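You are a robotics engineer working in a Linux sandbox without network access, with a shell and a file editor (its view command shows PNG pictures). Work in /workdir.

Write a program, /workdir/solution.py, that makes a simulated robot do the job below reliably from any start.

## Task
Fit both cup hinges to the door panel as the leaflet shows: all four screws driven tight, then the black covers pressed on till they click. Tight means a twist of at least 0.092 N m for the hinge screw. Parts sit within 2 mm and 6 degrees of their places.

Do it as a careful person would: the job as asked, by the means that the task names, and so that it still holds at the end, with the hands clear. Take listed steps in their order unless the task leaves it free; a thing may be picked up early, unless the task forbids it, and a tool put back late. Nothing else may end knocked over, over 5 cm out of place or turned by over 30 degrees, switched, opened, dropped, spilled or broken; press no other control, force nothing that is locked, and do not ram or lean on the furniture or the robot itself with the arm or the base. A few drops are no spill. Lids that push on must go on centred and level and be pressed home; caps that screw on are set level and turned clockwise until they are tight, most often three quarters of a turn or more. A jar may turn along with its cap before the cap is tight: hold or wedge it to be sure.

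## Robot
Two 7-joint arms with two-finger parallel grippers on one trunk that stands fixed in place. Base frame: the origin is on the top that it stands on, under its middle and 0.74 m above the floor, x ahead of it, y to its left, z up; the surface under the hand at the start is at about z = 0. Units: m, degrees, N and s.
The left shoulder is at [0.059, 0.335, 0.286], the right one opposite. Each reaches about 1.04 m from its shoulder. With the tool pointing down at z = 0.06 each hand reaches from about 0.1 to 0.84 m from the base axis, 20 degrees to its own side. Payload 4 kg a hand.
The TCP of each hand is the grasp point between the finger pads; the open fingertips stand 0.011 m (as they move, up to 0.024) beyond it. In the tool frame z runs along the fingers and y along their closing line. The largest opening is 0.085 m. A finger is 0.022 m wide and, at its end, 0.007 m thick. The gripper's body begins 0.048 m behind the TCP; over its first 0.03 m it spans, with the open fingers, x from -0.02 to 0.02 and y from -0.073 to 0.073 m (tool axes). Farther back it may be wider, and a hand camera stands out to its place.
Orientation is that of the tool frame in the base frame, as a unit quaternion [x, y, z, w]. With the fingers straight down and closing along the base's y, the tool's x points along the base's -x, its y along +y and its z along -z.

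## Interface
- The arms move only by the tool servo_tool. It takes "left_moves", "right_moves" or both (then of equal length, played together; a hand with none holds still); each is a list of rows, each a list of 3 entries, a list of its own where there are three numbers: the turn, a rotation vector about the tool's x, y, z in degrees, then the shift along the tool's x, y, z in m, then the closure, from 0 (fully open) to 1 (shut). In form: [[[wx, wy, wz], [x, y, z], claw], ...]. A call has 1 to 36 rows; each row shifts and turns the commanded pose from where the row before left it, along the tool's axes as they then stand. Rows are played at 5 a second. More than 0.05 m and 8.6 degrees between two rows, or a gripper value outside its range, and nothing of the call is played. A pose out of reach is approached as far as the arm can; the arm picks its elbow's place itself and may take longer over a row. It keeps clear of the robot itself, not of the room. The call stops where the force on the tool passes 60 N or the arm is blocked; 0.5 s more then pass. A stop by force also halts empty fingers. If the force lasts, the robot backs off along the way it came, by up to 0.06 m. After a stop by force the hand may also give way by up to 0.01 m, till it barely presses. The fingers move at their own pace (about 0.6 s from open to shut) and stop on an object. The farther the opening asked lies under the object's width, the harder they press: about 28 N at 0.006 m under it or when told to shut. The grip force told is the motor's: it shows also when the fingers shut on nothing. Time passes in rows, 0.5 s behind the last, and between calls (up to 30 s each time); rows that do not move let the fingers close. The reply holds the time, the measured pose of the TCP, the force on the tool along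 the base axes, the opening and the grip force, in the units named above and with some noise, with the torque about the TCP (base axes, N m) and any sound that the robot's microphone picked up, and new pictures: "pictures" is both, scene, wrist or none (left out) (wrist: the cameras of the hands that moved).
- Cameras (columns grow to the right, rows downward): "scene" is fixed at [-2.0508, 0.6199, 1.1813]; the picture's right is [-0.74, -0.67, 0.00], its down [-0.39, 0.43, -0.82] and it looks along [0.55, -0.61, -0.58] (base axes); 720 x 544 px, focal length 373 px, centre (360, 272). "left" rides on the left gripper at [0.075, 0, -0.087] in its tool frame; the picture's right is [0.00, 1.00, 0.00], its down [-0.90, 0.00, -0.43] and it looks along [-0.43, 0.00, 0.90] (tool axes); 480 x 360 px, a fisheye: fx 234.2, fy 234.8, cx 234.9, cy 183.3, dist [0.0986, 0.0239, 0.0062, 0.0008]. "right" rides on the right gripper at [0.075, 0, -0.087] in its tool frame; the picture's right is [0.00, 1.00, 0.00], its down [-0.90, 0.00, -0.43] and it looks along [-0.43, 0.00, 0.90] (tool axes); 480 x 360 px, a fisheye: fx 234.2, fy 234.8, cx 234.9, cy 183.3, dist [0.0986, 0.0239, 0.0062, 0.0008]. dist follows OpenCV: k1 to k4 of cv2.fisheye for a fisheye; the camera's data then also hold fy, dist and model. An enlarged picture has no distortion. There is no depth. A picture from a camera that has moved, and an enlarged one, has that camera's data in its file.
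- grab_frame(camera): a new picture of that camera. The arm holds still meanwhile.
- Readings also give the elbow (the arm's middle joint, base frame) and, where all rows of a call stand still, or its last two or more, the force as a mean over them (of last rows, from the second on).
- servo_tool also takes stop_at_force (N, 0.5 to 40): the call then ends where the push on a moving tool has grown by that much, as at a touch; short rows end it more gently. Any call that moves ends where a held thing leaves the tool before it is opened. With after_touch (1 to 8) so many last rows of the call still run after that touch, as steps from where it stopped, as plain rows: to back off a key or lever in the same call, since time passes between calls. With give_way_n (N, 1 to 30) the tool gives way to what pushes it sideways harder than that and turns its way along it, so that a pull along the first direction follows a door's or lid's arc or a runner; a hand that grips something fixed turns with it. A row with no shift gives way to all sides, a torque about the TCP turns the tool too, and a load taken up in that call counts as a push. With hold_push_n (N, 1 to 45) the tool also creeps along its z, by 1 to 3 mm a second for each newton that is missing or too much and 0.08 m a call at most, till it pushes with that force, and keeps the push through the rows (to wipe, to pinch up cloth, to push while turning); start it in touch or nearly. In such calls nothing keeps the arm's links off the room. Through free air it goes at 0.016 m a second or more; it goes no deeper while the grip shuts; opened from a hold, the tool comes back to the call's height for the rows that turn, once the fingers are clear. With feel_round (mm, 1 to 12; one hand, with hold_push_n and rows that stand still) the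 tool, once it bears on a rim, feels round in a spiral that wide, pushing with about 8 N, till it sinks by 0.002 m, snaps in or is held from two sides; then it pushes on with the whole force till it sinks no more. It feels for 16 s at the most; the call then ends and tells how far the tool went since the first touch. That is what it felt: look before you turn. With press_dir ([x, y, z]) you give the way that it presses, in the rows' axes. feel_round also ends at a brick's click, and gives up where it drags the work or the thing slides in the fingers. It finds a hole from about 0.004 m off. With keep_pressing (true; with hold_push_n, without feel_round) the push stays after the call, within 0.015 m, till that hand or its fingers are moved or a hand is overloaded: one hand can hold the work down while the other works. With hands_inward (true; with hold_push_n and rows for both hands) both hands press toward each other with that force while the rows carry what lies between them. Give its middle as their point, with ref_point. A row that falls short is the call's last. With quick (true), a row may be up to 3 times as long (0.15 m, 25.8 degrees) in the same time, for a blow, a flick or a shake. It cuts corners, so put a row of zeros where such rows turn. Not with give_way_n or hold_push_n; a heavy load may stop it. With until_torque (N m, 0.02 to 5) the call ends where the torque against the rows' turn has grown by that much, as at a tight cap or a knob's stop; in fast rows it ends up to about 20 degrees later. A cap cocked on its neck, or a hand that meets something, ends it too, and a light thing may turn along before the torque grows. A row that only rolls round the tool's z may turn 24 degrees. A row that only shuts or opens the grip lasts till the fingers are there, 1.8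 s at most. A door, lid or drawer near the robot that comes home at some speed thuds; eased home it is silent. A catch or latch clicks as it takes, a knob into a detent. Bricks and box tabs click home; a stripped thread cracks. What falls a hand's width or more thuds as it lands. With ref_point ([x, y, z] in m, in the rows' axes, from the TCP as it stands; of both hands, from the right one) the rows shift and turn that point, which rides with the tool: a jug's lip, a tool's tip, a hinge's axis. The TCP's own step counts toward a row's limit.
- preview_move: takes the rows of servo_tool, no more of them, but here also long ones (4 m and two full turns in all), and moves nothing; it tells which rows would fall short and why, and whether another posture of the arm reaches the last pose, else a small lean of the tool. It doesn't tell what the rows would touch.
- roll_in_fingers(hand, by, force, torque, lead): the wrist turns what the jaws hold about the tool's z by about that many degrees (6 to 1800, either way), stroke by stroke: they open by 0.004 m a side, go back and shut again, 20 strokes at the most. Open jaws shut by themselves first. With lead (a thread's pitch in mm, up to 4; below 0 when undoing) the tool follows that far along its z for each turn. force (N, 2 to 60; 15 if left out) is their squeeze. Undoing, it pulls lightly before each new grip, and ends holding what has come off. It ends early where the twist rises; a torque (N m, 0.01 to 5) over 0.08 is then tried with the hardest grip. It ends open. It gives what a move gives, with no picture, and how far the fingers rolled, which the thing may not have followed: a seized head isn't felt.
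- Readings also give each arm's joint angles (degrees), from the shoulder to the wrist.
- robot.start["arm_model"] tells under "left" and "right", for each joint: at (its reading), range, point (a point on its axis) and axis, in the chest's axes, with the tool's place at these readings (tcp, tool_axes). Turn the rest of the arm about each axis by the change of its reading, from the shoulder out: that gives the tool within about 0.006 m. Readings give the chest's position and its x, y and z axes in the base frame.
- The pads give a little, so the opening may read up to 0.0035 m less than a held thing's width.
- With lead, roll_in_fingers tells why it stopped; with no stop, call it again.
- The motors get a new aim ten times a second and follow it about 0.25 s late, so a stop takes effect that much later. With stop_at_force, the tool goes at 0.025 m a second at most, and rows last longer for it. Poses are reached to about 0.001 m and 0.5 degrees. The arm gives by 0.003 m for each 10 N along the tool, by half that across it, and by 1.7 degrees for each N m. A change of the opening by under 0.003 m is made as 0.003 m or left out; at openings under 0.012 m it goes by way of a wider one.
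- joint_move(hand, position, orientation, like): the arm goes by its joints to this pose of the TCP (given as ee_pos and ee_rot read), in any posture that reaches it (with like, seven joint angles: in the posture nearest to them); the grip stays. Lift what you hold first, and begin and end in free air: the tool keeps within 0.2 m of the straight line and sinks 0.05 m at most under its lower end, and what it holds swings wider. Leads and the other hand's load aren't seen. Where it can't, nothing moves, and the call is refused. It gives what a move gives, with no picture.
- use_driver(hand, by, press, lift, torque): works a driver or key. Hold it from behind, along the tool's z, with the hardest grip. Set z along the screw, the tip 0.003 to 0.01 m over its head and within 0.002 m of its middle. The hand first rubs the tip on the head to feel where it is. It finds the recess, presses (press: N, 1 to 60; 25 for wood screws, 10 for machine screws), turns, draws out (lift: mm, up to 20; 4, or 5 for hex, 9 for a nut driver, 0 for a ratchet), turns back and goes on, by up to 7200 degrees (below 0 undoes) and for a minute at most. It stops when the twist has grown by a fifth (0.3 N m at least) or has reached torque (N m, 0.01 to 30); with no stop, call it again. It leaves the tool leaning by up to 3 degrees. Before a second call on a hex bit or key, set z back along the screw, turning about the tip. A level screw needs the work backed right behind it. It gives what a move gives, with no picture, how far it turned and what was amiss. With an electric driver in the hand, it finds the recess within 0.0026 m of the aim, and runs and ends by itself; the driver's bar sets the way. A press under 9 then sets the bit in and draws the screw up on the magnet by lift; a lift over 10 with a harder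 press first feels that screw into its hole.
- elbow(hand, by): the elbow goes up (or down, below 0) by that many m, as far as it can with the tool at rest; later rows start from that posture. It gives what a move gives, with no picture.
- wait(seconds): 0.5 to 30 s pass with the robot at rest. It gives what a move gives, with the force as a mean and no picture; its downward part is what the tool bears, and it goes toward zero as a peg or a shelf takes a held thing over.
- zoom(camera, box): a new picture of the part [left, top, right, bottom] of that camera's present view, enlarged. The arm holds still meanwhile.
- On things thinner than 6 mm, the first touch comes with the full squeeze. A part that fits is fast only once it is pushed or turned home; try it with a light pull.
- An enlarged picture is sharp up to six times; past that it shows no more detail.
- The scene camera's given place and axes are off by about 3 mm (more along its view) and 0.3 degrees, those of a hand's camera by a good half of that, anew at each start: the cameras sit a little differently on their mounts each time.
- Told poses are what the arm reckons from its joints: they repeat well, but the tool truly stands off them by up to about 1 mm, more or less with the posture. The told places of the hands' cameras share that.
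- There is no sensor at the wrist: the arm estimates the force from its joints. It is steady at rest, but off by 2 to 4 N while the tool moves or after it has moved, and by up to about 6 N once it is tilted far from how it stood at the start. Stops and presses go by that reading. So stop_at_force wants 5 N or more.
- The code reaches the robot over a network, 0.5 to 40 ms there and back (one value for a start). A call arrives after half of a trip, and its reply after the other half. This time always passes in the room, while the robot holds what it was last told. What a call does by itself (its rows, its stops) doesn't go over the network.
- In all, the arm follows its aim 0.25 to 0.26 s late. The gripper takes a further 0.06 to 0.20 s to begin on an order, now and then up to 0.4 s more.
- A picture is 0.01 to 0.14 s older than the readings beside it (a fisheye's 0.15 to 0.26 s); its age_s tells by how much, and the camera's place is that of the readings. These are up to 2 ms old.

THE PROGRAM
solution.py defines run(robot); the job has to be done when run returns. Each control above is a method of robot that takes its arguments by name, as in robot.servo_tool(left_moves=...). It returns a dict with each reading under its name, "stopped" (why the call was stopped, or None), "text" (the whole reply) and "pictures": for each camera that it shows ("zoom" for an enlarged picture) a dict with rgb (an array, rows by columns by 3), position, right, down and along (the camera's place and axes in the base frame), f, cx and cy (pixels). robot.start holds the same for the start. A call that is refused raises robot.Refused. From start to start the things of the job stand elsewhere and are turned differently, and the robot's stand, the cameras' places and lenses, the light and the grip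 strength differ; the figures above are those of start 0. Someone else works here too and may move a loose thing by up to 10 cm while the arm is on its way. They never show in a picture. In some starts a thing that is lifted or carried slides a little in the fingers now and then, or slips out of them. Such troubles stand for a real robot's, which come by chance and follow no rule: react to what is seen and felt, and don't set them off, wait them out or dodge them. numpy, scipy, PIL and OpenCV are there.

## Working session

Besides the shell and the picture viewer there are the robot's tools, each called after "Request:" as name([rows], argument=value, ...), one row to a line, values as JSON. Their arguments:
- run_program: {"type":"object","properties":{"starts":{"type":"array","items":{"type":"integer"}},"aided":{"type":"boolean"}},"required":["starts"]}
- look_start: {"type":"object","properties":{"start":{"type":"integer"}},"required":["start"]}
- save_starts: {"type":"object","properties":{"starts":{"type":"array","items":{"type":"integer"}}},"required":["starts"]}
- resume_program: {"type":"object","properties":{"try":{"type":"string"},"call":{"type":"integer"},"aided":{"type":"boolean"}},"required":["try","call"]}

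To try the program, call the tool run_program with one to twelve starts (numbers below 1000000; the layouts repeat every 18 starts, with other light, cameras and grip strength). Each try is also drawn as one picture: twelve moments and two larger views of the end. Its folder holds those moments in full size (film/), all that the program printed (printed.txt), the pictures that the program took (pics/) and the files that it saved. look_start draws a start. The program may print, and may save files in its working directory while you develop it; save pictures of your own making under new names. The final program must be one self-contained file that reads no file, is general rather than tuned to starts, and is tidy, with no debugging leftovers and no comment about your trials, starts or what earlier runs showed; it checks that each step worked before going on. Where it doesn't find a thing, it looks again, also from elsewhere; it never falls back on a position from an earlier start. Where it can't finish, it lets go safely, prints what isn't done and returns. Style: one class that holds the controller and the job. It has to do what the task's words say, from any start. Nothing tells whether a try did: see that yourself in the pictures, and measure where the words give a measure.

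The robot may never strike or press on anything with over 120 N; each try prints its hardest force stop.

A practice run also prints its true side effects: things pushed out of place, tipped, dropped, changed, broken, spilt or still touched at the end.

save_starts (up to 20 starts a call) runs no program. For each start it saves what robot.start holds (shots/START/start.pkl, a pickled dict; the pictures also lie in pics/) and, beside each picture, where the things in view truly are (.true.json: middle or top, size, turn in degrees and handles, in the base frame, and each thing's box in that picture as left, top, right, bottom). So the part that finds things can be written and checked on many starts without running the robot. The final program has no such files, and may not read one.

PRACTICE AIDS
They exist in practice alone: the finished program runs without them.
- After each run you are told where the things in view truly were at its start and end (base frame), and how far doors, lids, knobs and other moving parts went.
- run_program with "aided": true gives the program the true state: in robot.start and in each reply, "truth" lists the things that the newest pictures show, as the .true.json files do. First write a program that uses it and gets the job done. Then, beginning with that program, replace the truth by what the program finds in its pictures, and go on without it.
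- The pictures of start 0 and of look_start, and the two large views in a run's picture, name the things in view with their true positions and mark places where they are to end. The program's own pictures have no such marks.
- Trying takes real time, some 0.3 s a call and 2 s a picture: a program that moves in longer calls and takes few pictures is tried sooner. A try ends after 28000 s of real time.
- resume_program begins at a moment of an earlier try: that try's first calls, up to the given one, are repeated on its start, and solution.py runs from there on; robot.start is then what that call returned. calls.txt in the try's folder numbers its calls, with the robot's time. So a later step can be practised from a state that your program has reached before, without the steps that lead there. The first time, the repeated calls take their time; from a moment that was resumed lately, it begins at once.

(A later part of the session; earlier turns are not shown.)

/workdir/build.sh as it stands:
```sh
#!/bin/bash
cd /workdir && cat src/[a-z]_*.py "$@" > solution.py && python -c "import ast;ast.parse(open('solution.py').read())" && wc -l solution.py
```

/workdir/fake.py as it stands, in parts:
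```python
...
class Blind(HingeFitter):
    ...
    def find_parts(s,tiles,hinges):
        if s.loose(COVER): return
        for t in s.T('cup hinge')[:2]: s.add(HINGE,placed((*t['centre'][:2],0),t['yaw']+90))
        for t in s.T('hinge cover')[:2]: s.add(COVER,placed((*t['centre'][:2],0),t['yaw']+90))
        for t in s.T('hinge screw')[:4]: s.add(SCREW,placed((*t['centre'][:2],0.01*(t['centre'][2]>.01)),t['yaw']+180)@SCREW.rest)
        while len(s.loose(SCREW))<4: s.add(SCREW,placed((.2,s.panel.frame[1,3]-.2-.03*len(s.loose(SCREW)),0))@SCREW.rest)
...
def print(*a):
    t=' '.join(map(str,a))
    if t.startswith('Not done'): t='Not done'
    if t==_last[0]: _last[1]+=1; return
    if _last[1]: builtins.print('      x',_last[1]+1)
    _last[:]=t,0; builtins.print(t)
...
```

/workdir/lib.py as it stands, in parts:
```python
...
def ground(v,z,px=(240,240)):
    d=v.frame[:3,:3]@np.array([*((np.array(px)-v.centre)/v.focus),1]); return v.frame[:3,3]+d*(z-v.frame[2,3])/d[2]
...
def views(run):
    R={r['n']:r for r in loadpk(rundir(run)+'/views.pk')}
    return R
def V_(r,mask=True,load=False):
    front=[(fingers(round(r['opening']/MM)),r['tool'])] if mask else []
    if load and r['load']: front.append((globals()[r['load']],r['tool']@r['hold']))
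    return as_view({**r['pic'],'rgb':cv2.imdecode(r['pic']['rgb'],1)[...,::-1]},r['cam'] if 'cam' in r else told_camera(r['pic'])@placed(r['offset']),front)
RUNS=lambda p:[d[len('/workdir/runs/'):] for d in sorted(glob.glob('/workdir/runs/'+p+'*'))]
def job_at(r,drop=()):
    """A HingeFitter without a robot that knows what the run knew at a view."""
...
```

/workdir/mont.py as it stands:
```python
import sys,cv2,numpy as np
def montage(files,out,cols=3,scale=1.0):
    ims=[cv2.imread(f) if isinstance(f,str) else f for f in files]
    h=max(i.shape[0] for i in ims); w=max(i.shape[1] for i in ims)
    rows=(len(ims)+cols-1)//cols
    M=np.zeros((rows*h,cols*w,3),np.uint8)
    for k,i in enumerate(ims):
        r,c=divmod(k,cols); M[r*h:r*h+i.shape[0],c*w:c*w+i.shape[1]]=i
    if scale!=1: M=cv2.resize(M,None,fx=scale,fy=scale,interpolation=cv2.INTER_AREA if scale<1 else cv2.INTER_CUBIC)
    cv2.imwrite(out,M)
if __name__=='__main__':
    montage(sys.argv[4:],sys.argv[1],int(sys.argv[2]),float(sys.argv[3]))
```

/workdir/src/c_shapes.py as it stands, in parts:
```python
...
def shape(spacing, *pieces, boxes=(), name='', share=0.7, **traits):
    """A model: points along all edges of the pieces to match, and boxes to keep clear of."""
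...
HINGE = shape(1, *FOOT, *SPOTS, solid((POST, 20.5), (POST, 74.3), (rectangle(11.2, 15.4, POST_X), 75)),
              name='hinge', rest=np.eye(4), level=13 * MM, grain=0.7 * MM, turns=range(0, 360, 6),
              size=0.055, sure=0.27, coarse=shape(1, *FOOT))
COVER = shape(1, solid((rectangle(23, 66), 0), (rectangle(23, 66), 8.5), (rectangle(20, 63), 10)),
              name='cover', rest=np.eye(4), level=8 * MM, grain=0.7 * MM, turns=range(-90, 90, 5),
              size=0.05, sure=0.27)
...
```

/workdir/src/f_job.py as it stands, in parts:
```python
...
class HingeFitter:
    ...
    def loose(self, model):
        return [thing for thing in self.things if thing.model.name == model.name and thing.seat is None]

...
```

View /workdir/pics/m1.png

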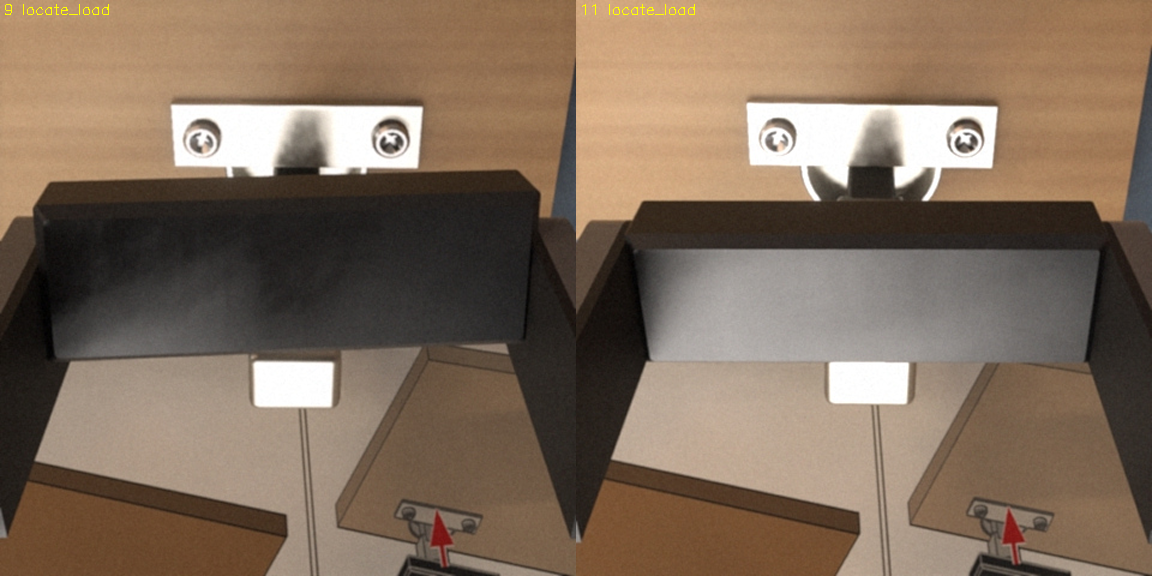

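```bash
cd /workdir && ./build.sh dev/log.py && (timeout 400 python fake.py 0 7 10 > /tmp/f1.txt 2>&1 & timeout 400 python fake.py 13 5 16 > /tmp/f2.txt 2>&1; wait; cat /tmp/f1.txt /tmp/f2.txt | cut -c1-160); cat > t38.py <<'E'
from lib import *
# re-run the survey's part finding on recorded tiles and compare with the truth
for run in sum([RUNS(p) for p in sys.argv[1:]],[]):
    R=views(run); r0=next(r for r in R.values() if r['ctx'][-1]=='locate'); j=job_at(r0,('HINGE','COVER','SCREW'))
    tiles=[]
    for r in R.values():
        if r['n']<r0['n'] and r['ctx'][-1]=='survey' and r['pic'].get('dist') is None:
            v=V_(r); tiles.append((v,ground(v,0,np.array(v.rgb.shape[1::-1])/2)))
    j.find_parts(tiles,[HINGE]); out=[]
    for M,name in ((HINGE,'cup hinge'),(COVER,'hinge cover')):
        T=np.array(list({tuple(t['centre'][:2]) for r in R.values() if r['n']<r0['n'] for t in r['truth'] if t['name']==name}))
        out+=[(M.name[0],round(float(t.score),2),round(np.linalg.norm(T-t.frame[:2,3],axis=1).min()*1000)) for t in j.loose(M)]
    print(run[-3:],out,flush=True)
E
(timeout 170 python t38.py 037 > /tmp/a.txt & timeout 170 python t38.py 035 > /tmp/b.txt; wait; cat /tmp/a.txt /tmp/b.txt)
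```

```text
1880 solution.py
layout 0
Trying to set the right screw of the right hinge: no way to take the screw was found.
   hl hl sr* sl* sl* sr sr sr* sr sr* sr dl cl cr* cr sim 739 cpu 60
layout 7
   joint_move right [-118.  -36.  -62.   98.  -32.   99. -125.] [ 0.35 -0.35  0.36]
   joint_move left [ 63. -32.  83.  92.  32.  92. -35.] [0.27 0.63 0.35]
  take screw [ -17. -104.] l pose [177. -35.] -> [165. -35.] cost 7.1 RELAY 26s
  take cover [ 29. -98.] l pose [ 7. 60.] -> [-25.  60.] cost 10.5 RELAY 52s
   hl hl sl* sl sl* sl sr sr* sr* sr dl cl cr sim 733 cpu 55
layout 10
Trying to set the left screw of the right hinge: no way to take the screw was found.
   hr hr cl* sr* sl* sl sr sl sl* sr dl cl cl sim 707 cpu 35
layout 13
   hl hl sl* sr* sr* sr sr sr sr dl cr* cr cl* cl sim 660 cpu 52
layout 5
  take screw [150. 499.] l pose [161. -35.] -> [-45. -35.] cost 6.6 RELAY 12s
  take screw [159. 455.] l pose [79. 40.] -> [120.  40.] cost 8.7 RELAY 28s
   hl hl sl* sl sl sl sl dl cl* cl cl* cl sim 660 cpu 50
layout 16
  take cover [ 70. 100.] r pose [-3. 40.] -> [-30.  40.] cost 6.4 RELAY 40s
   hl hl sl sr* sl* sl* sr sl sl dl cl cr sim 730 cpu 42
108 [('h', 0.44, 0), ('h', 0.5, 1), ('c', 0.54, 1), ('c', 0.33, 2)]
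109 [('h', 0.5, 1), ('h', 0.53, 0), ('c', 0.52, 2), ('c', 0.68, 1)]
110 [('h', 0.53, 1), ('h', 0.53, 1), ('c', 0.35, 1), ('c', 0.53, 2)]
111 [('h', 0.46, 2), ('h', 0.52, 2), ('c', 0.44, 1), ('c', 0.54, 3)]
112 [('h', 0.52, 1), ('h', 0.5, 1), ('c', 0.56, 1), ('c', 0.53, 1)]
113 [('h', 0.5, 1), ('h', 0.52, 1), ('c', 0.55, 0), ('c', 0.61, 2)]
114 [('h', 0.54, 1), ('h', 0.53, 1), ('c', 0.48, 2), ('c', 0.49, 1)]
100 [('h', 0.55, 1), ('h', 0.46, 2), ('c', 0.6, 1), ('c', 0.52, 2)]
101 [('h', 0.45, 1), ('h', 0.47, 1), ('c', 0.5, 1), ('c', 0.41, 1)]
103 [('h', 0.48, 0), ('h', 0.53, 1), ('c', 0.59, 1), ('c', 0.37, 2)]
104 [('h', 0.5, 1), ('h', 0.49, 2), ('c', 0.64, 1), ('c', 0.51, 1)]
106 [('h', 0.49, 1), ('h', 0.48, 2), ('c', 0.42, 2), ('c', 0.46, 1)]
107 [('h', 0.52, 1), ('h', 0.4, 1), ('c', 0.54, 1), ('c', 0.4, 1)]
```

Request:
run_program(starts=[124,125,126,127,128,129,130,131,132,133,134,135], aided=true)

```text
start 124: the program ran to its end; ended at 1221 s after 749 calls; force stops 0; side effects: none; picture: runs/041_start124/film.png
truly, at the start (base frame, m): laminated door panel middle [0.363, 0.071, 0.009], turned -88.0 degrees; cup hinge middle [0.166, -0.131, 0.038], turned -156.0 degrees; cup hinge middle [0.445, -0.14, 0.038], turned -95.0 degrees; hinge screw middle [0.143, 0.235, 0.003], turned 94.0 degrees; hinge screw middle [0.138, 0.133, 0.004], turned 68.0 degrees; hinge screw middle [0.293, -0.134, 0.004], turned 47.0 degrees; hinge screw middle [0.323, -0.244, 0.004], turned -87.0 degrees; hinge cover middle [0.353, -0.174, 0.005], turned -88.0 degrees; hinge cover middle [0.07, 0.1, 0.005], turned -93.0 degrees; electric cross screwdriver middle [0.43, 0.282, 0.159], turned 0.0 degrees; plywood drawer bottom middle [0.472, -0.37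, 0.084], turned -90.0 degrees; way bar (green end pushed in: it drives in; red: o middle [0.43, 0.277, 0.108], slid to 0.005 (shut -0.005, open 0.005); long divider middle [0.439, -0.37, 0.032], turned -90.0 degrees; long divider middle [0.403, -0.37, 0.032], turned -90.0 degrees; tool block middle [0.43, 0.283, 0.035], turned 0.0 degrees; door hinges leaflet middle [0.629, 0.065, 0.133], turned -90.0 degrees
truly, at the end (base frame, m): laminated door panel middle [0.359, 0.071, 0.009], turned -88.0 degrees; cup hinge middle [0.435, 0.158, 0.044], turned -88.0 degrees; cup hinge middle [0.439, -0.012, 0.044], turned -89.0 degrees; hinge screw middle [0.426, 0.135, 0.015], turned 130.0 degrees; hinge screw middle [0.425, 0.18, 0.015], turned 128.0 degrees; hinge screw middle [0.429, 0.01, 0.015], turned 109.0 degrees; hinge cover middle [0.43, -0.012, 0.023], turned -89.0 degrees; hinge cover middle [0.425, 0.157, 0.023], turned -88.0 degrees; oak drawer front middle [0.239, -0.615, 0.031], turned -90.0 degrees; left drawer side middle [0.381, -0.78, 0.031], turned -92.0 degrees; short divider middle [0.295, -0.37, 0.032], turned -90.0 degrees; short divider middle [0.331, -0.37, 0.032], turned -90.0 degrees; short divider middle [0.367, -0.37, 0.032], turned -90.0 degrees; electric cross screwdriver middle [0.43, 0.284, 0.159], turned 0.0 degrees; plywood drawer bottom middle [0.472, -0.37, 0.084], turned -90.0 degrees; long divider middle [0.403, -0.37, 0.032], turned -90.0 degrees
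truly, parts that move: way bar (green end pushed in: it drives in; red: o slides from -5 (shut) to 5 (open) mm: 5 at the start, 5 to 5 on the way, 5 at the end; electric cross screwdriver shaft turns from 0 (shut) to 360 (open) degrees: -0 at the start, -7471.6 to -0 on the way, -7471.6 at the end
Trying to set the left screw of the left hinge: the screw slipped out of the fingers.
Trying to set the left screw of the left hinge: no way to bring the screw was found.
Trying to set the left screw of the left hinge: no way to bring the screw was found.
Trying to set the left screw of the left hinge: no way to bring the screw was found.
sim 1220.6 real 1437 calls [749, 140]

start 125: the program ran to its end; ended at 982 s after 621 calls; force stops 0; side effects: none; picture: runs/041_start125/film.png
truly, at the start (base frame, m): laminated door panel middle [0.355, 0.065, 0.009], turned -90.0 degrees; cup hinge middle [0.344, -0.209, 0.038], turned -94.0 degrees; cup hinge middle [0.409, -0.146, 0.038], turned 61.0 degrees; hinge screw middle [0.142, 0.149, 0.003], turned -104.0 degrees; hinge screw middle [0.218, -0.084, 0.003], turned -170.0 degrees; hinge screw middle [0.232, 0.191, 0.003], turned -26.0 degrees; hinge screw middle [0.171, -0.096, 0.003], turned 145.0 degrees; hinge cover middle [0.289, -0.15, 0.005], turned -1.0 degrees; hinge cover middle [0.096, -0.109, 0.005], turned -109.0 degrees; plywood drawer bottom middle [0.472, -0.37, 0.084], turned -90.0 degrees; electric cross screwdriver middle [0.43, 0.282, 0.159], turned 0.0 degrees; long divider middle [0.439, -0.37, 0.032], turned -90.0 degrees; long divider middle [0.403, -0.37, 0.032], turned -90.0 degrees; short divider middle [0.367, -0.37, 0.032], turned -90.0 degrees; way bar (green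 end pushed in: it drives in; red: o middle [0.43, 0.277, 0.108], slid to 0.005 (shut -0.005, open 0.005); divider rack middle [0.385, -0.37, 0.013], turned -90.0 degrees
truly, at the end (base frame, m): laminated door panel middle [0.353, 0.064, 0.009], turned -90.0 degrees; cup hinge middle [0.431, 0.149, 0.044], turned -90.0 degrees; cup hinge middle [0.43, -0.021, 0.044], turned -90.0 degrees; hinge screw middle [0.422, 0.171, 0.015], turned 159.0 degrees; hinge screw middle [0.422, 0.126, 0.015], turned 161.0 degrees; hinge cover middle [0.421, -0.021, 0.023], turned -90.0 degrees; hinge cover middle [0.422, 0.149, 0.023], turned -90.0 degrees; oak drawer front middle [0.239, -0.615, 0.031], turned -90.0 degrees; left drawer side middle [0.381, -0.78, 0.031], turned -92.0 degrees; short divider middle [0.295, -0.37, 0.032], turned -90.0 degrees; short divider middle [0.331, -0.37, 0.032], turned -90.0 degrees; short divider middle [0.367, -0.37, 0.032], turned -90.0 degrees; electric cross screwdriver middle [0.431, 0.284, 0.159], turned 0.0 degrees; plywood drawer bottom middle [0.472, -0.37, 0.084], turned -90.0 degrees; long divider middle [0.403, -0.37, 0.032], turned -90.0 degrees; cross screwdriver middle [0.35, 0.363, 0.015], turned 0.0 degrees
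truly, parts that move: way bar (green end pushed in: it drives in; red: o slides from -5 (shut) to 5 (open) mm: 5 at the start, 5 to 5 on the way, 5 at the end; electric cross screwdriver shaft turns from 0 (shut) to 360 (open) degrees: -0 at the start, -7529.1 to -0 on the way, -7529.1 at the end
sim 982.3 real 1272 calls [621, 119]

start 126: the program ran to its end; ended at 1501 s after 780 calls; force stops 0; side effects: none; picture: runs/041_start126/film.png
truly, at the start (base frame, m): laminated door panel middle [0.305, 0.115, 0.009], turned -90.0 degrees; cup hinge middle [0.303, -0.138, 0.038], turned 154.0 degrees; cup hinge middle [0.408, -0.087, 0.038], turned -86.0 degrees; hinge screw middle [0.079, 0.067, 0.004], turned -77.0 degrees; hinge screw middle [0.193, -0.195, 0.004], turned 51.0 degrees; hinge screw middle [0.107, -0.022, 0.003], turned 76.0 degrees; hinge screw middle [0.091, 0.038, 0.003], turned 84.0 degrees; hinge cover middle [0.098, -0.13, 0.005], turned 176.0 degrees; hinge cover middle [0.49, -0.203, 0.005], turned 146.0 degrees; door hinges leaflet middle [0.556, 0.133, 0.133], turned -92.0 degrees; electric cross screwdriver middle [0.38, 0.332, 0.159], turned 0.0 degrees; way bar (green end pushed in: it drives in; red: o middle [0.38, 0.327, 0.108], slid to 0.005 (shut -0.005, open 0.005); plywood drawer bottom middle [0.422, -0.32, 0.084], turned -90.0 degrees; electric cross screwdriver shaft middle [0.38, 0.333, 0.055], turned to -0.0 degrees (shut 0.0, open 360.0); tool block middle [0.38, 0.333, 0.035], turned 0.0 degrees; long divider middle [0.389, -0.32, 0.032], turned -90.0 degrees
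truly, at the end (base frame, m): laminated door panel middle [0.307, 0.116, 0.009], turned -90.0 degrees; cup hinge middle [0.384, 0.201, 0.044], turned -90.0 degrees; cup hinge middle [0.384, 0.031, 0.044], turned -91.0 degrees; hinge screw middle [0.374, 0.223, 0.015], turned 121.0 degrees; hinge screw middle [0.375, 0.178, 0.015], turned 162.0 degrees; hinge cover middle [0.375, 0.201, 0.023], turned -90.0 degrees; hinge cover middle [0.375, 0.031, 0.023], turned -91.0 degrees; oak drawer front middle [0.189, -0.565, 0.031], turned -90.0 degrees; left drawer side middle [0.331, -0.73, 0.031], turned -92.0 degrees; electric cross screwdriver middle [0.383, 0.333, 0.159], turned 0.0 degrees; cross screwdriver middle [0.3, 0.413, 0.015], turned 0.0 degrees; dovetailed drawer leaflet middle [0.589, -0.64, 0.133], turned -90.0 degrees; plywood drawer bottom middle [0.422, -0.32, 0.084], turned -90.0 degrees; short divider middle [0.281, -0.32, 0.032], turned -90.0 degrees; short divider middle [0.245, -0.32, 0.032], turned -90.0 degrees; short divider middle [0.317, -0.32, 0.032], turned -90.0 degrees
truly, parts that move: way bar (green end pushed in: it drives in; red: o slides from -5 (shut) to 5 (open) mm: 5 at the start, 5 to 5 on the way, 5 at the end; electric cross screwdriver shaft turns from 0 (shut) to 360 (open) degrees: -0 at the start, -36906.1 to 0.1 on the way, -36906.1 at the end
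Trying to tighten the left screw of the left hinge: the screw was not driven home.
Trying to tighten the left screw of the left hinge: the screw was not driven home.
Trying to tighten the left screw of the left hinge: the screw was not driven home.
Trying to tighten the left screw of the left hinge: the screw was not driven home.
Trying to press the cover on the right hinge: the cover slipped out of the fingers.
sim 1500.9 real 1740 calls [780, 161]

start 127: the program ran to its end; ended at 1065 s after 639 calls; force stops 0; side effects: none; picture: runs/041_start127/film.png
truly, at the start (base frame, m): laminated door panel middle [0.401, 0.049, 0.009], turned -91.0 degrees; cup hinge middle [0.108, 0.019, 0.038], turned -170.0 degrees; cup hinge middle [0.194, -0.11, 0.038], turned -120.0 degrees; hinge screw middle [0.171, 0.201, 0.004], turned -62.0 degrees; hinge screw middle [0.289, -0.13, 0.003], turned 123.0 degrees; hinge screw middle [0.268, 0.178, 0.003], turned -166.0 degrees; hinge screw middle [0.248, -0.134, 0.003], turned -145.0 degrees; hinge cover middle [0.375, -0.2, 0.005], turned 109.0 degrees; hinge cover middle [0.425, -0.199, 0.005], turned 88.0 degrees; plywood drawer bottom middle [0.472, -0.37, 0.084], turned -90.0 degrees; long divider middle [0.439, -0.37, 0.032], turned -90.0 degrees; long divider middle [0.403, -0.37, 0.032], turned -90.0 degrees; short divider middle [0.367, -0.37, 0.032], turned -90.0 degrees; door hinges leaflet middle [0.616, 0.047, 0.133], turned -90.0 degrees; short divider middle [0.331, -0.37, 0.032], turned -90.0 degrees; divider rack middle [0.385, -0.37, 0.013], turned -90.0 degrees
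truly, at the end (base frame, m): laminated door panel middle [0.4, 0.049, 0.009], turned -91.0 degrees; cup hinge middle [0.479, 0.132, 0.044], turned -90.0 degrees; cup hinge middle [0.476, -0.037, 0.044], turned -90.0 degrees; hinge screw middle [0.469, 0.11, 0.015], turned -171.0 degrees; hinge screw middle [0.47, 0.155, 0.015], turned 159.0 degrees; hinge cover middle [0.47, 0.132, 0.023], turned 90.0 degrees; hinge cover middle [0.467, -0.037, 0.023], turned 90.0 degrees; oak drawer front middle [0.239, -0.615, 0.031], turned -90.0 degrees; left drawer side middle [0.381, -0.78, 0.031], turned -92.0 degrees; short divider middle [0.295, -0.37, 0.032], turned -90.0 degrees; short divider middle [0.331, -0.37, 0.032], turned -90.0 degrees; short divider middle [0.367, -0.37, 0.032], turned -90.0 degrees; electric cross screwdriver middle [0.43, 0.284, 0.159], turned 0.0 degrees; plywood drawer bottom middle [0.472, -0.37, 0.084], turned -90.0 degrees; long divider middle [0.403, -0.37, 0.032], turned -90.0 degrees; cross screwdriver middle [0.35, 0.363, 0.015], turned 0.0 degrees
truly, parts that move: way bar (green end pushed in: it drives in; red: o slides from -5 (shut) to 5 (open) mm: 5 at the start, 5 to 5 on the way, 5 at the end; electric cross screwdriver shaft turns from 0 (shut) to 360 (open) degrees: -0 at the start, -7454.7 to -0 on the way, -7454.7 at the end
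Trying to set the left screw of the right hinge: the screw slipped out of the fingers.
sim 1065.4 real 1268 calls [639, 127]

start 128: the program ran to its end; ended at 1145 s after 719 calls; force stops 0; side effects: none; picture: runs/041_start128/film.png
truly, at the start (base frame, m): laminated door panel middle [0.349, 0.068, 0.009], turned -89.0 degrees; cup hinge middle [0.419, -0.21, 0.038], turned -72.0 degrees; cup hinge middle [0.49, -0.057, 0.038], turned -88.0 degrees; hinge screw middle [0.122, -0.051, 0.003], turned 157.0 degrees; hinge screw middle [0.1, -0.017, 0.003], turned -173.0 degrees; hinge screw middle [0.143, -0.182, 0.003], turned -69.0 degrees; hinge screw middle [0.168, -0.076, 0.003], turned 155.0 degrees; hinge cover middle [0.273, -0.167, 0.005], turned 10.0 degrees; hinge cover middle [0.124, 0.087, 0.005], turned -120.0 degrees; electric cross screwdriver middle [0.43, 0.282, 0.159], turned 0.0 degrees; way bar (green end pushed in: it drives in; red: o middle [0.43, 0.277, 0.108], slid to 0.005 (shut -0.005, open 0.005); electric cross screwdriver shaft middle [0.43, 0.283, 0.055], turned to -0.0 degrees (shut 0.0, open 360.0); tool block middle [0.43, 0.283, 0.035], turned 0.0 degrees; plywood drawer bottom middle [0.472, -0.37, 0.084], turned -90.0 degrees; door hinges leaflet middle [0.629, 0.065, 0.133], turned -90.0 degrees; long divider middle [0.439, -0.37, 0.032], turned -90.0 degrees
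truly, at the end (base frame, m): laminated door panel middle [0.347, 0.067, 0.009], turned -89.0 degrees; cup hinge middle [0.425, -0.018, 0.044], turned -90.0 degrees; cup hinge middle [0.424, 0.152, 0.044], turned -90.0 degrees; hinge screw middle [0.414, 0.175, 0.015], turned 127.0 degrees; hinge screw middle [0.414, 0.13, 0.015], turned -128.0 degrees; hinge cover middle [0.414, 0.152, 0.023], turned -91.0 degrees; hinge cover middle [0.416, -0.018, 0.023], turned -89.0 degrees; oak drawer front middle [0.239, -0.615, 0.031], turned -90.0 degrees; left drawer side middle [0.381, -0.78, 0.031], turned -92.0 degrees; short divider middle [0.295, -0.37, 0.032], turned -90.0 degrees; short divider middle [0.331, -0.37, 0.032], turned -90.0 degrees; short divider middle [0.367, -0.37, 0.032], turned -90.0 degrees; plywood drawer bottom middle [0.472, -0.37, 0.084], turned -90.0 degrees; electric cross screwdriver middle [0.429, 0.283, 0.159], turned 0.0 degrees; long divider middle [0.403, -0.37, 0.032], turned -90.0 degrees; cross screwdriver middle [0.35, 0.363, 0.015], turned 0.0 degrees
truly, parts that move: way bar (green end pushed in: it drives in; red: o slides from -5 (shut) to 5 (open) mm: 5 at the start, 5 to 5 on the way, 5 at the end; electric cross screwdriver shaft turns from 0 (shut) to 360 (open) degrees: -0 at the start, -7560.2 to -0 on the way, -7560.2 at the end
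Trying to fit the right hinge: the hinge did not go in.
Trying to set the right screw of the left hinge: the screw slipped out of the fingers.
Trying to press the cover on the left hinge: the cover slipped out of the fingers.
sim 1145.0 real 1368 calls [719, 139]

start 129: the program ran to its end; ended at 1084 s after 650 calls; force stops 0; side effects: none; picture: runs/041_start129/film.png
truly, at the start (base frame, m): laminated door panel middle [0.391, 0.069, 0.009], turned -99.0 degrees; cup hinge middle [0.209, -0.101, 0.038], turned 69.0 degrees; cup hinge middle [0.531, -0.186, 0.038], turned -11.0 degrees; hinge screw middle [0.253, -0.166, 0.003], turned 67.0 degrees; hinge screw middle [0.14, 0.162, 0.003], turned 138.0 degrees; hinge screw middle [0.131, 0.045, 0.004], turned -82.0 degrees; hinge screw middle [0.295, 0.269, 0.004], turned 50.0 degrees; hinge cover middle [0.082, 0.077, 0.005], turned -77.0 degrees; hinge cover middle [0.201, -0.223, 0.005], turned -124.0 degrees; electric cross screwdriver middle [0.43, 0.282, 0.159], turned 0.0 degrees; way bar (green end pushed in: it drives in; red: o middle [0.43, 0.277, 0.108], slid to 0.005 (shut -0.005, open 0.005); electric cross screwdriver shaft middle [0.43, 0.283, 0.055], turned to -0.0 degrees (shut 0.0, open 360.0); tool block middle [0.43, 0.283, 0.035], turned 0.0 degrees; door hinges leaflet middle [0.629, 0.065, 0.133], turned -90.0 degrees; plywood drawer bottom middle [0.472, -0.37, 0.084], turned -90.0 degrees; cross screwdriver middle [0.35, 0.363, 0.015], turned 0.0 degrees
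truly, at the end (base frame, m): laminated door panel middle [0.391, 0.068, 0.009], turned -99.0 degrees; cup hinge middle [0.481, 0.139, 0.044], turned -99.0 degrees; cup hinge middle [0.454, -0.029, 0.044], turned -99.0 degrees; hinge screw middle [0.475, 0.163, 0.015], turned 154.0 degrees; hinge screw middle [0.468, 0.119, 0.015], turned 179.0 degrees; hinge cover middle [0.472, 0.141, 0.023], turned 81.0 degrees; hinge cover middle [0.445, -0.027, 0.023], turned -99.0 degrees; oak drawer front middle [0.239, -0.615, 0.031], turned -90.0 degrees; left drawer side middle [0.381, -0.78, 0.031], turned -92.0 degrees; short divider middle [0.295, -0.37, 0.032], turned -90.0 degrees; short divider middle [0.331, -0.37, 0.032], turned -90.0 degrees; short divider middle [0.367, -0.37, 0.032], turned -90.0 degrees; electric cross screwdriver middle [0.431, 0.286, 0.159], turned 0.0 degrees; plywood drawer bottom middle [0.472, -0.37, 0.084], turned -90.0 degrees; long divider middle [0.403, -0.37, 0.032], turned -90.0 degrees; cross screwdriver middle [0.35, 0.363, 0.015], turned 0.0 degrees
truly, parts that move: way bar (green end pushed in: it drives in; red: o slides from -5 (shut) to 5 (open) mm: 5 at the start, 5 to 5 on the way, 5 at the end; electric cross screwdriver shaft turns from 0 (shut) to 360 (open) degrees: -0 at the start, -7542.5 to -0 on the way, -7542.5 at the end
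Trying to fit the right hinge: the hinge did not go in.
sim 1083.6 real 1319 calls [650, 123]

start 130: the program ran to its end; ended at 899 s after 572 calls; force stops 0; side effects: none; picture: runs/041_start130/film.png
truly, at the start (base frame, m): laminated door panel middle [0.341, 0.177, 0.009], turned -88.0 degrees; cup hinge middle [0.085, -0.13, 0.038], turned -148.0 degrees; cup hinge middle [0.203, -0.132, 0.038], turned 159.0 degrees; hinge screw middle [0.445, -0.011, 0.003], turned 73.0 degrees; hinge screw middle [0.168, 0.036, 0.003], turned 176.0 degrees; hinge screw middle [0.116, 0.084, 0.004], turned -178.0 degrees; hinge screw middle [0.209, -0.082, 0.003], turned -155.0 degrees; hinge cover middle [0.302, -0.064, 0.005], turned 174.0 degrees; hinge cover middle [0.342, -0.128, 0.005], turned 19.0 degrees; electric cross screwdriver middle [0.43, 0.382, 0.159], turned 0.0 degrees; plywood drawer bottom middle [0.472, -0.27, 0.084], turned -90.0 degrees; way bar (green end pushed in: it drives in; red: o middle [0.43, 0.377, 0.108], slid to 0.005 (shut -0.005, open 0.005); long divider middle [0.439, -0.27, 0.032], turned -90.0 degrees; long divider middle [0.403, -0.27, 0.032], turned -90.0 degrees; short divider middle [0.367, -0.27, 0.032], turned -90.0 degrees; divider rack middle [0.385, -0.27, 0.013], turned -90.0 degrees
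truly, at the end (base frame, m): laminated door panel middle [0.34, 0.176, 0.009], turned -89.0 degrees; cup hinge middle [0.416, 0.263, 0.044], turned -88.0 degrees; cup hinge middle [0.42, 0.093, 0.044], turned -89.0 degrees; hinge screw middle [0.406, 0.285, 0.015], turned 161.0 degrees; hinge screw middle [0.407, 0.24, 0.015], turned 128.0 degrees; hinge cover middle [0.411, 0.093, 0.023], turned 92.0 degrees; hinge cover middle [0.407, 0.263, 0.023], turned 92.0 degrees; oak drawer front middle [0.239, -0.515, 0.031], turned -90.0 degrees; left drawer side middle [0.381, -0.68, 0.031], turned -92.0 degrees; electric cross screwdriver middle [0.431, 0.385, 0.159], turned 0.0 degrees; cross screwdriver middle [0.35, 0.463, 0.015], turned 0.0 degrees; electric cross screwdriver shaft middle [0.429, 0.383, 0.055], turned to -7693.0 degrees (shut 0.0, open 360.0); tool block middle [0.428, 0.383, 0.035], turned 0.0 degrees
truly, parts that move: way bar (green end pushed in: it drives in; red: o slides from -5 (shut) to 5 (open) mm: 5 at the start, 5 to 5 on the way, 5 at the end; electric cross screwdriver shaft turns from 0 (shut) to 360 (open) degrees: -0 at the start, -7693 to -0 on the way, -7693 at the end
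sim 899.0 real 1156 calls [572, 124]

start 131: the program ran to its end; ended at 1300 s after 837 calls; force stops 0; side effects: none; picture: runs/041_start131/film.png
truly, at the start (base frame, m): laminated door panel middle [0.359, 0.565, 0.009], turned -90.0 degrees; cup hinge middle [0.357, 0.361, 0.038], turned 47.0 degrees; cup hinge middle [0.468, 0.302, 0.038], turned -101.0 degrees; hinge screw middle [0.145, 0.502, 0.003], turned 146.0 degrees; hinge screw middle [0.294, 0.363, 0.004], turned 149.0 degrees; hinge screw middle [0.482, 0.426, 0.003], turned 105.0 degrees; hinge screw middle [0.159, 0.461, 0.003], turned 79.0 degrees; hinge cover middle [0.253, 0.287, 0.005], turned -95.0 degrees; hinge cover middle [0.228, 0.362, 0.005], turned 0.0 degrees; electric cross screwdriver middle [0.43, 0.782, 0.159], turned 0.0 degrees; plywood drawer bottom middle [0.472, 0.13, 0.084], turned -90.0 degrees; door hinges leaflet middle [0.618, 0.606, 0.133], turned -90.0 degrees; way bar (green end pushed in: it drives in; red: o middle [0.43, 0.777, 0.108], slid to 0.005 (shut -0.005, open 0.005); short divider middle [0.367, 0.13, 0.032], turned -90.0 degrees; long divider middle [0.403, 0.13, 0.032], turned -90.0 degrees; short divider middle [0.331, 0.13, 0.032], turned -90.0 degrees
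truly, at the end (base frame, m): laminated door panel middle [0.358, 0.563, 0.009], turned -91.0 degrees; cup hinge middle [0.437, 0.647, 0.044], turned -90.0 degrees; cup hinge middle [0.434, 0.477, 0.044], turned -92.0 degrees; hinge screw middle [0.427, 0.624, 0.015], turned -54.0 degrees; hinge screw middle [0.427, 0.669, 0.015], turned 99.0 degrees; hinge cover middle [0.427, 0.647, 0.023], turned 89.0 degrees; hinge cover middle [0.425, 0.477, 0.023], turned 88.0 degrees; electric cross screwdriver middle [0.43, 0.785, 0.159], turned 0.0 degrees; way bar (green end pushed in: it drives in; red: o middle [0.429, 0.779, 0.109], slid to 0.005 (shut -0.005, open 0.005); screw block middle [0.195, 0.565, 0.008], turned -90.0 degrees; tool block middle [0.428, 0.783, 0.035], turned 0.0 degrees; cross screwdriver middle [0.35, 0.863, 0.015], turned 0.0 degrees; door hinges leaflet middle [0.618, 0.606, 0.133], turned -90.0 degrees
truly, parts that move: way bar (green end pushed in: it drives in; red: o slides from -5 (shut) to 5 (open) mm: 5 at the start, 5 to 5 on the way, 5 at the end; electric cross screwdriver shaft turns from 0 (shut) to 360 (open) degrees: -0 at the start, -7653.2 to -0 on the way, -7653.2 at the end
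Trying to set the right screw of the right hinge: the screw slipped out of the fingers.
Trying to set the left screw of the right hinge: the screw did not go in.
Trying to set the left screw of the right hinge: the screw slipped out of the fingers.
Trying to set the left screw of the right hinge: no way to take the screw was found.
Trying to set the left screw of the right hinge: the panel is not where it was seen.
Trying to set the left screw of the left hinge: the screw slipped out of the fingers.
sim 1299.9 real 1520 calls [837, 170]

start 132: the program ran to its end; ended at 2303 s after 1718 calls; force stops 0; side effects: none; picture: runs/041_start132/film.png
truly, at the start (base frame, m): laminated door panel middle [0.355, 0.065, 0.009], turned -86.0 degrees; cup hinge middle [0.53, -0.207, 0.038], turned 61.0 degrees; cup hinge middle [0.427, -0.214, 0.038], turned -16.0 degrees; hinge screw middle [0.121, -0.012, 0.003], turned -81.0 degrees; hinge screw middle [0.11, 0.125, 0.003], turned 150.0 degrees; hinge screw middle [0.257, -0.143, 0.004], turned -20.0 degrees; hinge screw middle [0.371, -0.123, 0.003], turned 90.0 degrees; hinge cover middle [0.131, -0.156, 0.005], turned 28.0 degrees; hinge cover middle [0.34, -0.204, 0.005], turned 50.0 degrees; plywood drawer bottom middle [0.472, -0.37, 0.084], turned -90.0 degrees; electric cross screwdriver middle [0.43, 0.282, 0.159], turned 0.0 degrees; way bar (green end pushed in: it drives in; red: o middle [0.43, 0.277, 0.108], slid to 0.005 (shut -0.005, open 0.005); long divider middle [0.439, -0.37, 0.032], turned -90.0 degrees; door hinges leaflet middle [0.626, 0.071, 0.133], turned -89.0 degrees; long divider middle [0.403, -0.37, 0.032], turned -90.0 degrees; short divider middle [0.367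, -0.37, 0.032], turned -90.0 degrees
truly, at the end (base frame, m): laminated door panel middle [0.355, 0.064, 0.009], turned -86.0 degrees; cup hinge middle [0.427, 0.155, 0.044], turned -86.0 degrees; cup hinge middle [0.44, -0.015, 0.044], turned -86.0 degrees; hinge cover middle [0.131, -0.156, 0.005], turned 28.0 degrees; hinge cover middle [0.34, -0.204, 0.005], turned 50.0 degrees; oak drawer front middle [0.239, -0.615, 0.031], turned -90.0 degrees; left drawer side middle [0.381, -0.78, 0.031], turned -92.0 degrees; short divider middle [0.295, -0.37, 0.032], turned -90.0 degrees; short divider middle [0.331, -0.37, 0.032], turned -90.0 degrees; short divider middle [0.367, -0.37, 0.032], turned -90.0 degrees; plywood drawer bottom middle [0.472, -0.37, 0.084], turned -90.0 degrees; electric cross screwdriver middle [0.43, 0.282, 0.159], turned 0.0 degrees; long divider middle [0.403, -0.37, 0.032], turned -90.0 degrees; cross screwdriver middle [0.35, 0.363, 0.015], turned 0.0 degrees; divider rack middle [0.385, -0.37, 0.013], turned -90.0 degrees; long divider middle [0.439, -0.37, 0.032], turned -90.0 degrees
truly, parts that move: way bar (green end pushed in: it drives in; red: o slides from -5 (shut) to 5 (open) mm: 5 at the start, 5 to 5 on the way, 5 at the end; electric cross screwdriver shaft turns from 0 (shut) to 360 (open) degrees: -0 at the start, -0 to -0 on the way, -0 at the end
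Trying to set the right screw of the right hinge: the screw slipped out of the fingers.
Trying to set the right screw of the right hinge: the screw slipped out of the fingers.
Trying to set the left screw of the left hinge: no way to take the screw was found.
Trying to set the left screw of the left hinge: no way to take the screw was found.
Trying to set the left screw of the left hinge: no way to take the screw was found.
Trying to set the left screw of the left hinge: no way to take the screw was found.
Trying to set the left screw of the left hinge: no way to take the screw was found.
Trying to set the left screw of the left hinge: no way to take the screw was found.
Trying to set the left screw of the left hinge: no way to take the screw was found.
Trying to set the left screw of the left hinge: no way to take the screw was found.
Trying to set the left screw of the left hinge: no way to take the screw was found.
Trying to set the left screw of the left hinge: no way to take the screw was found.
Trying to set the left screw of the left hinge: no way to take the screw was found.
Trying to set the left screw of the left hinge: no way to take the screw was found.
Trying to set the left screw of the left hinge: no way to take the screw was found.
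Trying to set the left screw of the left hinge: no way to take the screw was found.
Trying to set the left screw of the left hinge: no way to take the screw was found.
Trying to set the left screw of the left hinge: no way to take the screw was found.
Not done: set the left screw of the left hinge.
Not done: tighten the right screw of the right hinge.
Not done: tighten the left screw of the right hinge.
Not done: tighten the right screw of the left hinge.
Not done: tighten the left screw of the left hinge.
Not done: press the cover on the right hinge.
Not done: press the cover on the left hinge.
sim 2303.2 real 2582 calls [1718, 829]

start 133: the program ran to its end; ended at 1180 s after 753 calls; force stops 0; side effects: none; picture: runs/041_start133/film.png
truly, at the start (base frame, m): laminated door panel middle [0.24, 0.076, 0.009], turned -89.0 degrees; cup hinge middle [0.156, -0.174, 0.038], turned -87.0 degrees; cup hinge middle [0.309, -0.145, 0.038], turned -133.0 degrees; hinge screw middle [0.233, -0.106, 0.003], turned -91.0 degrees; hinge screw middle [-0.011, -0.103, 0.003], turned 12.0 degrees; hinge screw middle [0.112, -0.263, 0.003], turned -157.0 degrees; hinge screw middle [0.228, -0.241, 0.003], turned -22.0 degrees; hinge cover middle [0.029, -0.098, 0.005], turned 32.0 degrees; hinge cover middle [0.378, -0.167, 0.005], turned 77.0 degrees; door hinges leaflet middle [0.529, 0.065, 0.133], turned -90.0 degrees; plywood drawer bottom middle [0.372, -0.37, 0.084], turned -90.0 degrees; long divider middle [0.339, -0.37, 0.032], turned -90.0 degrees; long divider middle [0.303, -0.37, 0.032], turned -90.0 degrees; electric cross screwdriver middle [0.33, 0.282, 0.159], turned 0.0 degrees; short divider middle [0.267, -0.37, 0.032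], turned -90.0 degrees; short divider middle [0.231, -0.37, 0.032], turned -90.0 degrees
truly, at the end (base frame, m): laminated door panel middle [0.241, 0.077, 0.009], turned -89.0 degrees; cup hinge middle [0.321, -0.006, 0.044], turned -88.0 degrees; cup hinge middle [0.317, 0.164, 0.044], turned -88.0 degrees; hinge screw middle [0.308, 0.141, 0.015], turned -138.0 degrees; hinge screw middle [0.307, 0.186, 0.015], turned -79.0 degrees; hinge cover middle [0.312, -0.006, 0.023], turned 92.0 degrees; hinge cover middle [0.308, 0.164, 0.023], turned 92.0 degrees; oak drawer front middle [0.139, -0.615, 0.031], turned -90.0 degrees; left drawer side middle [0.281, -0.78, 0.031], turned -92.0 degrees; dovetailed drawer leaflet middle [0.539, -0.69, 0.133], turned -90.0 degrees; plywood drawer bottom middle [0.372, -0.37, 0.084], turned -90.0 degrees; electric cross screwdriver middle [0.331, 0.284, 0.159], turned 0.0 degrees; short divider middle [0.267, -0.37, 0.032], turned -90.0 degrees; short divider middle [0.231, -0.37, 0.032], turned -90.0 degrees; long divider middle [0.303, -0.37, 0.032], turned -90.0 degrees; long divider middle [0.339, -0.37, 0.032], turned -90.0 degrees
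truly, parts that move: way bar (green end pushed in: it drives in; red: o slides from -5 (shut) to 5 (open) mm: 5 at the start, 5 to 5 on the way, 5 at the end; electric cross screwdriver shaft turns from 0 (shut) to 360 (open) degrees: -0 at the start, -7779.7 to -0 on the way, -7779.7 at the end
Trying to set the left screw of the left hinge: the fingers did not get hold of the cover.
Trying to set the left screw of the left hinge: the fingers did not get hold of the cover.
sim 1179.6 real 1453 calls [753, 144]

start 134: the program ran to its end; ended at 1159 s after 713 calls; force stops 0; side effects: none; picture: runs/041_start134/film.png
truly, at the start (base frame, m): laminated door panel middle [0.297, 0.123, 0.009], turned -91.0 degrees; cup hinge middle [0.198, -0.105, 0.038], turned -174.0 degrees; cup hinge middle [0.12, -0.127, 0.038], turned -3.0 degrees; hinge screw middle [0.279, -0.091, 0.003], turned -80.0 degrees; hinge screw middle [0.093, 0.104, 0.003], turned -114.0 degrees; hinge screw middle [0.182, -0.169, 0.003], turned 145.0 degrees; hinge screw middle [0.448, -0.043, 0.003], turned 23.0 degrees; hinge cover middle [0.099, -0.064, 0.005], turned -17.0 degrees; hinge cover middle [0.337, -0.091, 0.005], turned 98.0 degrees; door hinges leaflet middle [0.579, 0.115, 0.133], turned -90.0 degrees; electric cross screwdriver middle [0.38, 0.332, 0.159], turned 0.0 degrees; way bar (green end pushed in: it drives in; red: o middle [0.38, 0.327, 0.108], slid to 0.005 (shut -0.005, open 0.005); electric cross screwdriver shaft middle [0.38, 0.333, 0.055], turned to -0.0 degrees (shut 0.0, open 360.0); plywood drawer bottom middle [0.422, -0.32, 0.084], turned -90.0 degrees; tool block middle [0.38, 0.333, 0.035], turned 0.0 degrees; long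 divider middle [0.389, -0.32, 0.032], turned -90.0 degrees
truly, at the end (base frame, m): laminated door panel middle [0.296, 0.121, 0.009], turned -91.0 degrees; cup hinge middle [0.374, 0.206, 0.044], turned -90.0 degrees; cup hinge middle [0.372, 0.035, 0.044], turned -90.0 degrees; hinge screw middle [0.364, 0.183, 0.015], turned 128.0 degrees; hinge screw middle [0.365, 0.228, 0.015], turned 133.0 degrees; hinge cover middle [0.363, 0.035, 0.023], turned -90.0 degrees; hinge cover middle [0.365, 0.206, 0.023], turned 90.0 degrees; oak drawer front middle [0.189, -0.565, 0.031], turned -90.0 degrees; left drawer side middle [0.331, -0.73, 0.031], turned -92.0 degrees; electric cross screwdriver middle [0.38, 0.331, 0.159], turned 0.0 degrees; cross screwdriver middle [0.3, 0.413, 0.015], turned 0.0 degrees; dovetailed drawer leaflet middle [0.589, -0.64, 0.133], turned -90.0 degrees; plywood drawer bottom middle [0.422, -0.32, 0.084], turned -90.0 degrees; short divider middle [0.281, -0.32, 0.032], turned -90.0 degrees; short divider middle [0.245, -0.32, 0.032], turned -90.0 degrees; short divider middle [0.317, -0.32, 0.032], turned -90.0 degrees
truly, parts that move: way bar (green end pushed in: it drives in; red: o slides from -5 (shut) to 5 (open) mm: 5 at the start, 5 to 5 on the way, 5 at the end; electric cross screwdriver shaft turns from 0 (shut) to 360 (open) degrees: -0 at the start, -7465.5 to -0 on the way, -7465.5 at the end
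Trying to fit the left hinge: the hinge slipped out of the fingers.
sim 1159.5 real 1412 calls [713, 137]

start 135: the program ran to its end; ended at 1000 s after 620 calls; force stops 0; side effects: none; picture: runs/041_start135/film.png
truly, at the start (base frame, m): laminated door panel middle [0.331, 0.082, 0.009], turned -90.0 degrees; cup hinge middle [0.272, -0.194, 0.038], turned -8.0 degrees; cup hinge middle [0.471, -0.147, 0.038], turned 69.0 degrees; hinge screw middle [0.178, -0.122, 0.003], turned 103.0 degrees; hinge screw middle [0.301, -0.11, 0.003], turned 122.0 degrees; hinge screw middle [0.137, 0.002, 0.003], turned -150.0 degrees; hinge screw middle [0.205, -0.209, 0.003], turned 106.0 degrees; hinge cover middle [0.386, -0.169, 0.005], turned 3.0 degrees; hinge cover middle [0.118, -0.06, 0.005], turned 8.0 degrees; electric cross screwdriver middle [0.43, 0.282, 0.159], turned 0.0 degrees; way bar (green end pushed in: it drives in; red: o middle [0.43, 0.277, 0.108], slid to 0.005 (shut -0.005, open 0.005); door hinges leaflet middle [0.625, 0.103, 0.133], turned -89.0 degrees; electric cross screwdriver shaft middle [0.43, 0.283, 0.055], turned to -0.0 degrees (shut 0.0, open 360.0); tool block middle [0.43, 0.283, 0.035], turned 0.0 degrees; plywood drawer bottom middle [0.472, -0.37, 0.084], turned -90.0 degrees; short divider middle [0.367, -0.37, 0.032], turned -90.0 degrees
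truly, at the end (base frame, m): laminated door panel middle [0.329, 0.083, 0.009], turned -91.0 degrees; cup hinge middle [0.408, 0.167, 0.044], turned -90.0 degrees; cup hinge middle [0.406, -0.003, 0.044], turned -90.0 degrees; hinge screw middle [0.397, 0.02, 0.015], turned 157.0 degrees; hinge screw middle [0.398, 0.145, 0.015], turned -110.0 degrees; hinge screw middle [0.398, 0.19, 0.015], turned 159.0 degrees; hinge screw middle [0.396, -0.025, 0.015], turned 162.0 degrees; hinge cover middle [0.398, 0.167, 0.023], turned -90.0 degrees; hinge cover middle [0.397, -0.003, 0.023], turned -90.0 degrees; oak drawer front middle [0.239, -0.615, 0.031], turned -90.0 degrees; left drawer side middle [0.381, -0.78, 0.031], turned -92.0 degrees; short divider middle [0.295, -0.37, 0.032], turned -90.0 degrees; short divider middle [0.331, -0.37, 0.032], turned -90.0 degrees; short divider middle [0.367, -0.37, 0.032], turned -90.0 degrees; plywood drawer bottom middle [0.472, -0.37, 0.084], turned -90.0 degrees; long divider middle [0.403, -0.37, 0.032], turned -90.0 degrees
truly, parts that move: way bar (green end pushed in: it drives in; red: o slides from -5 (shut) to 5 (open) mm: 5 at the start, 5 to 5 on the way, 5 at the end; electric cross screwdriver shaft turns from 0 (shut) to 360 (open) degrees: -0 at the start, -7751.4 to -0 on the way, -7751.4 at the end
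Trying to set the right screw of the left hinge: the panel is not where it was seen.
Trying to set the left screw of the left hinge: the screw did not go in.
sim 999.5 real 1291 calls [620, 122]
```

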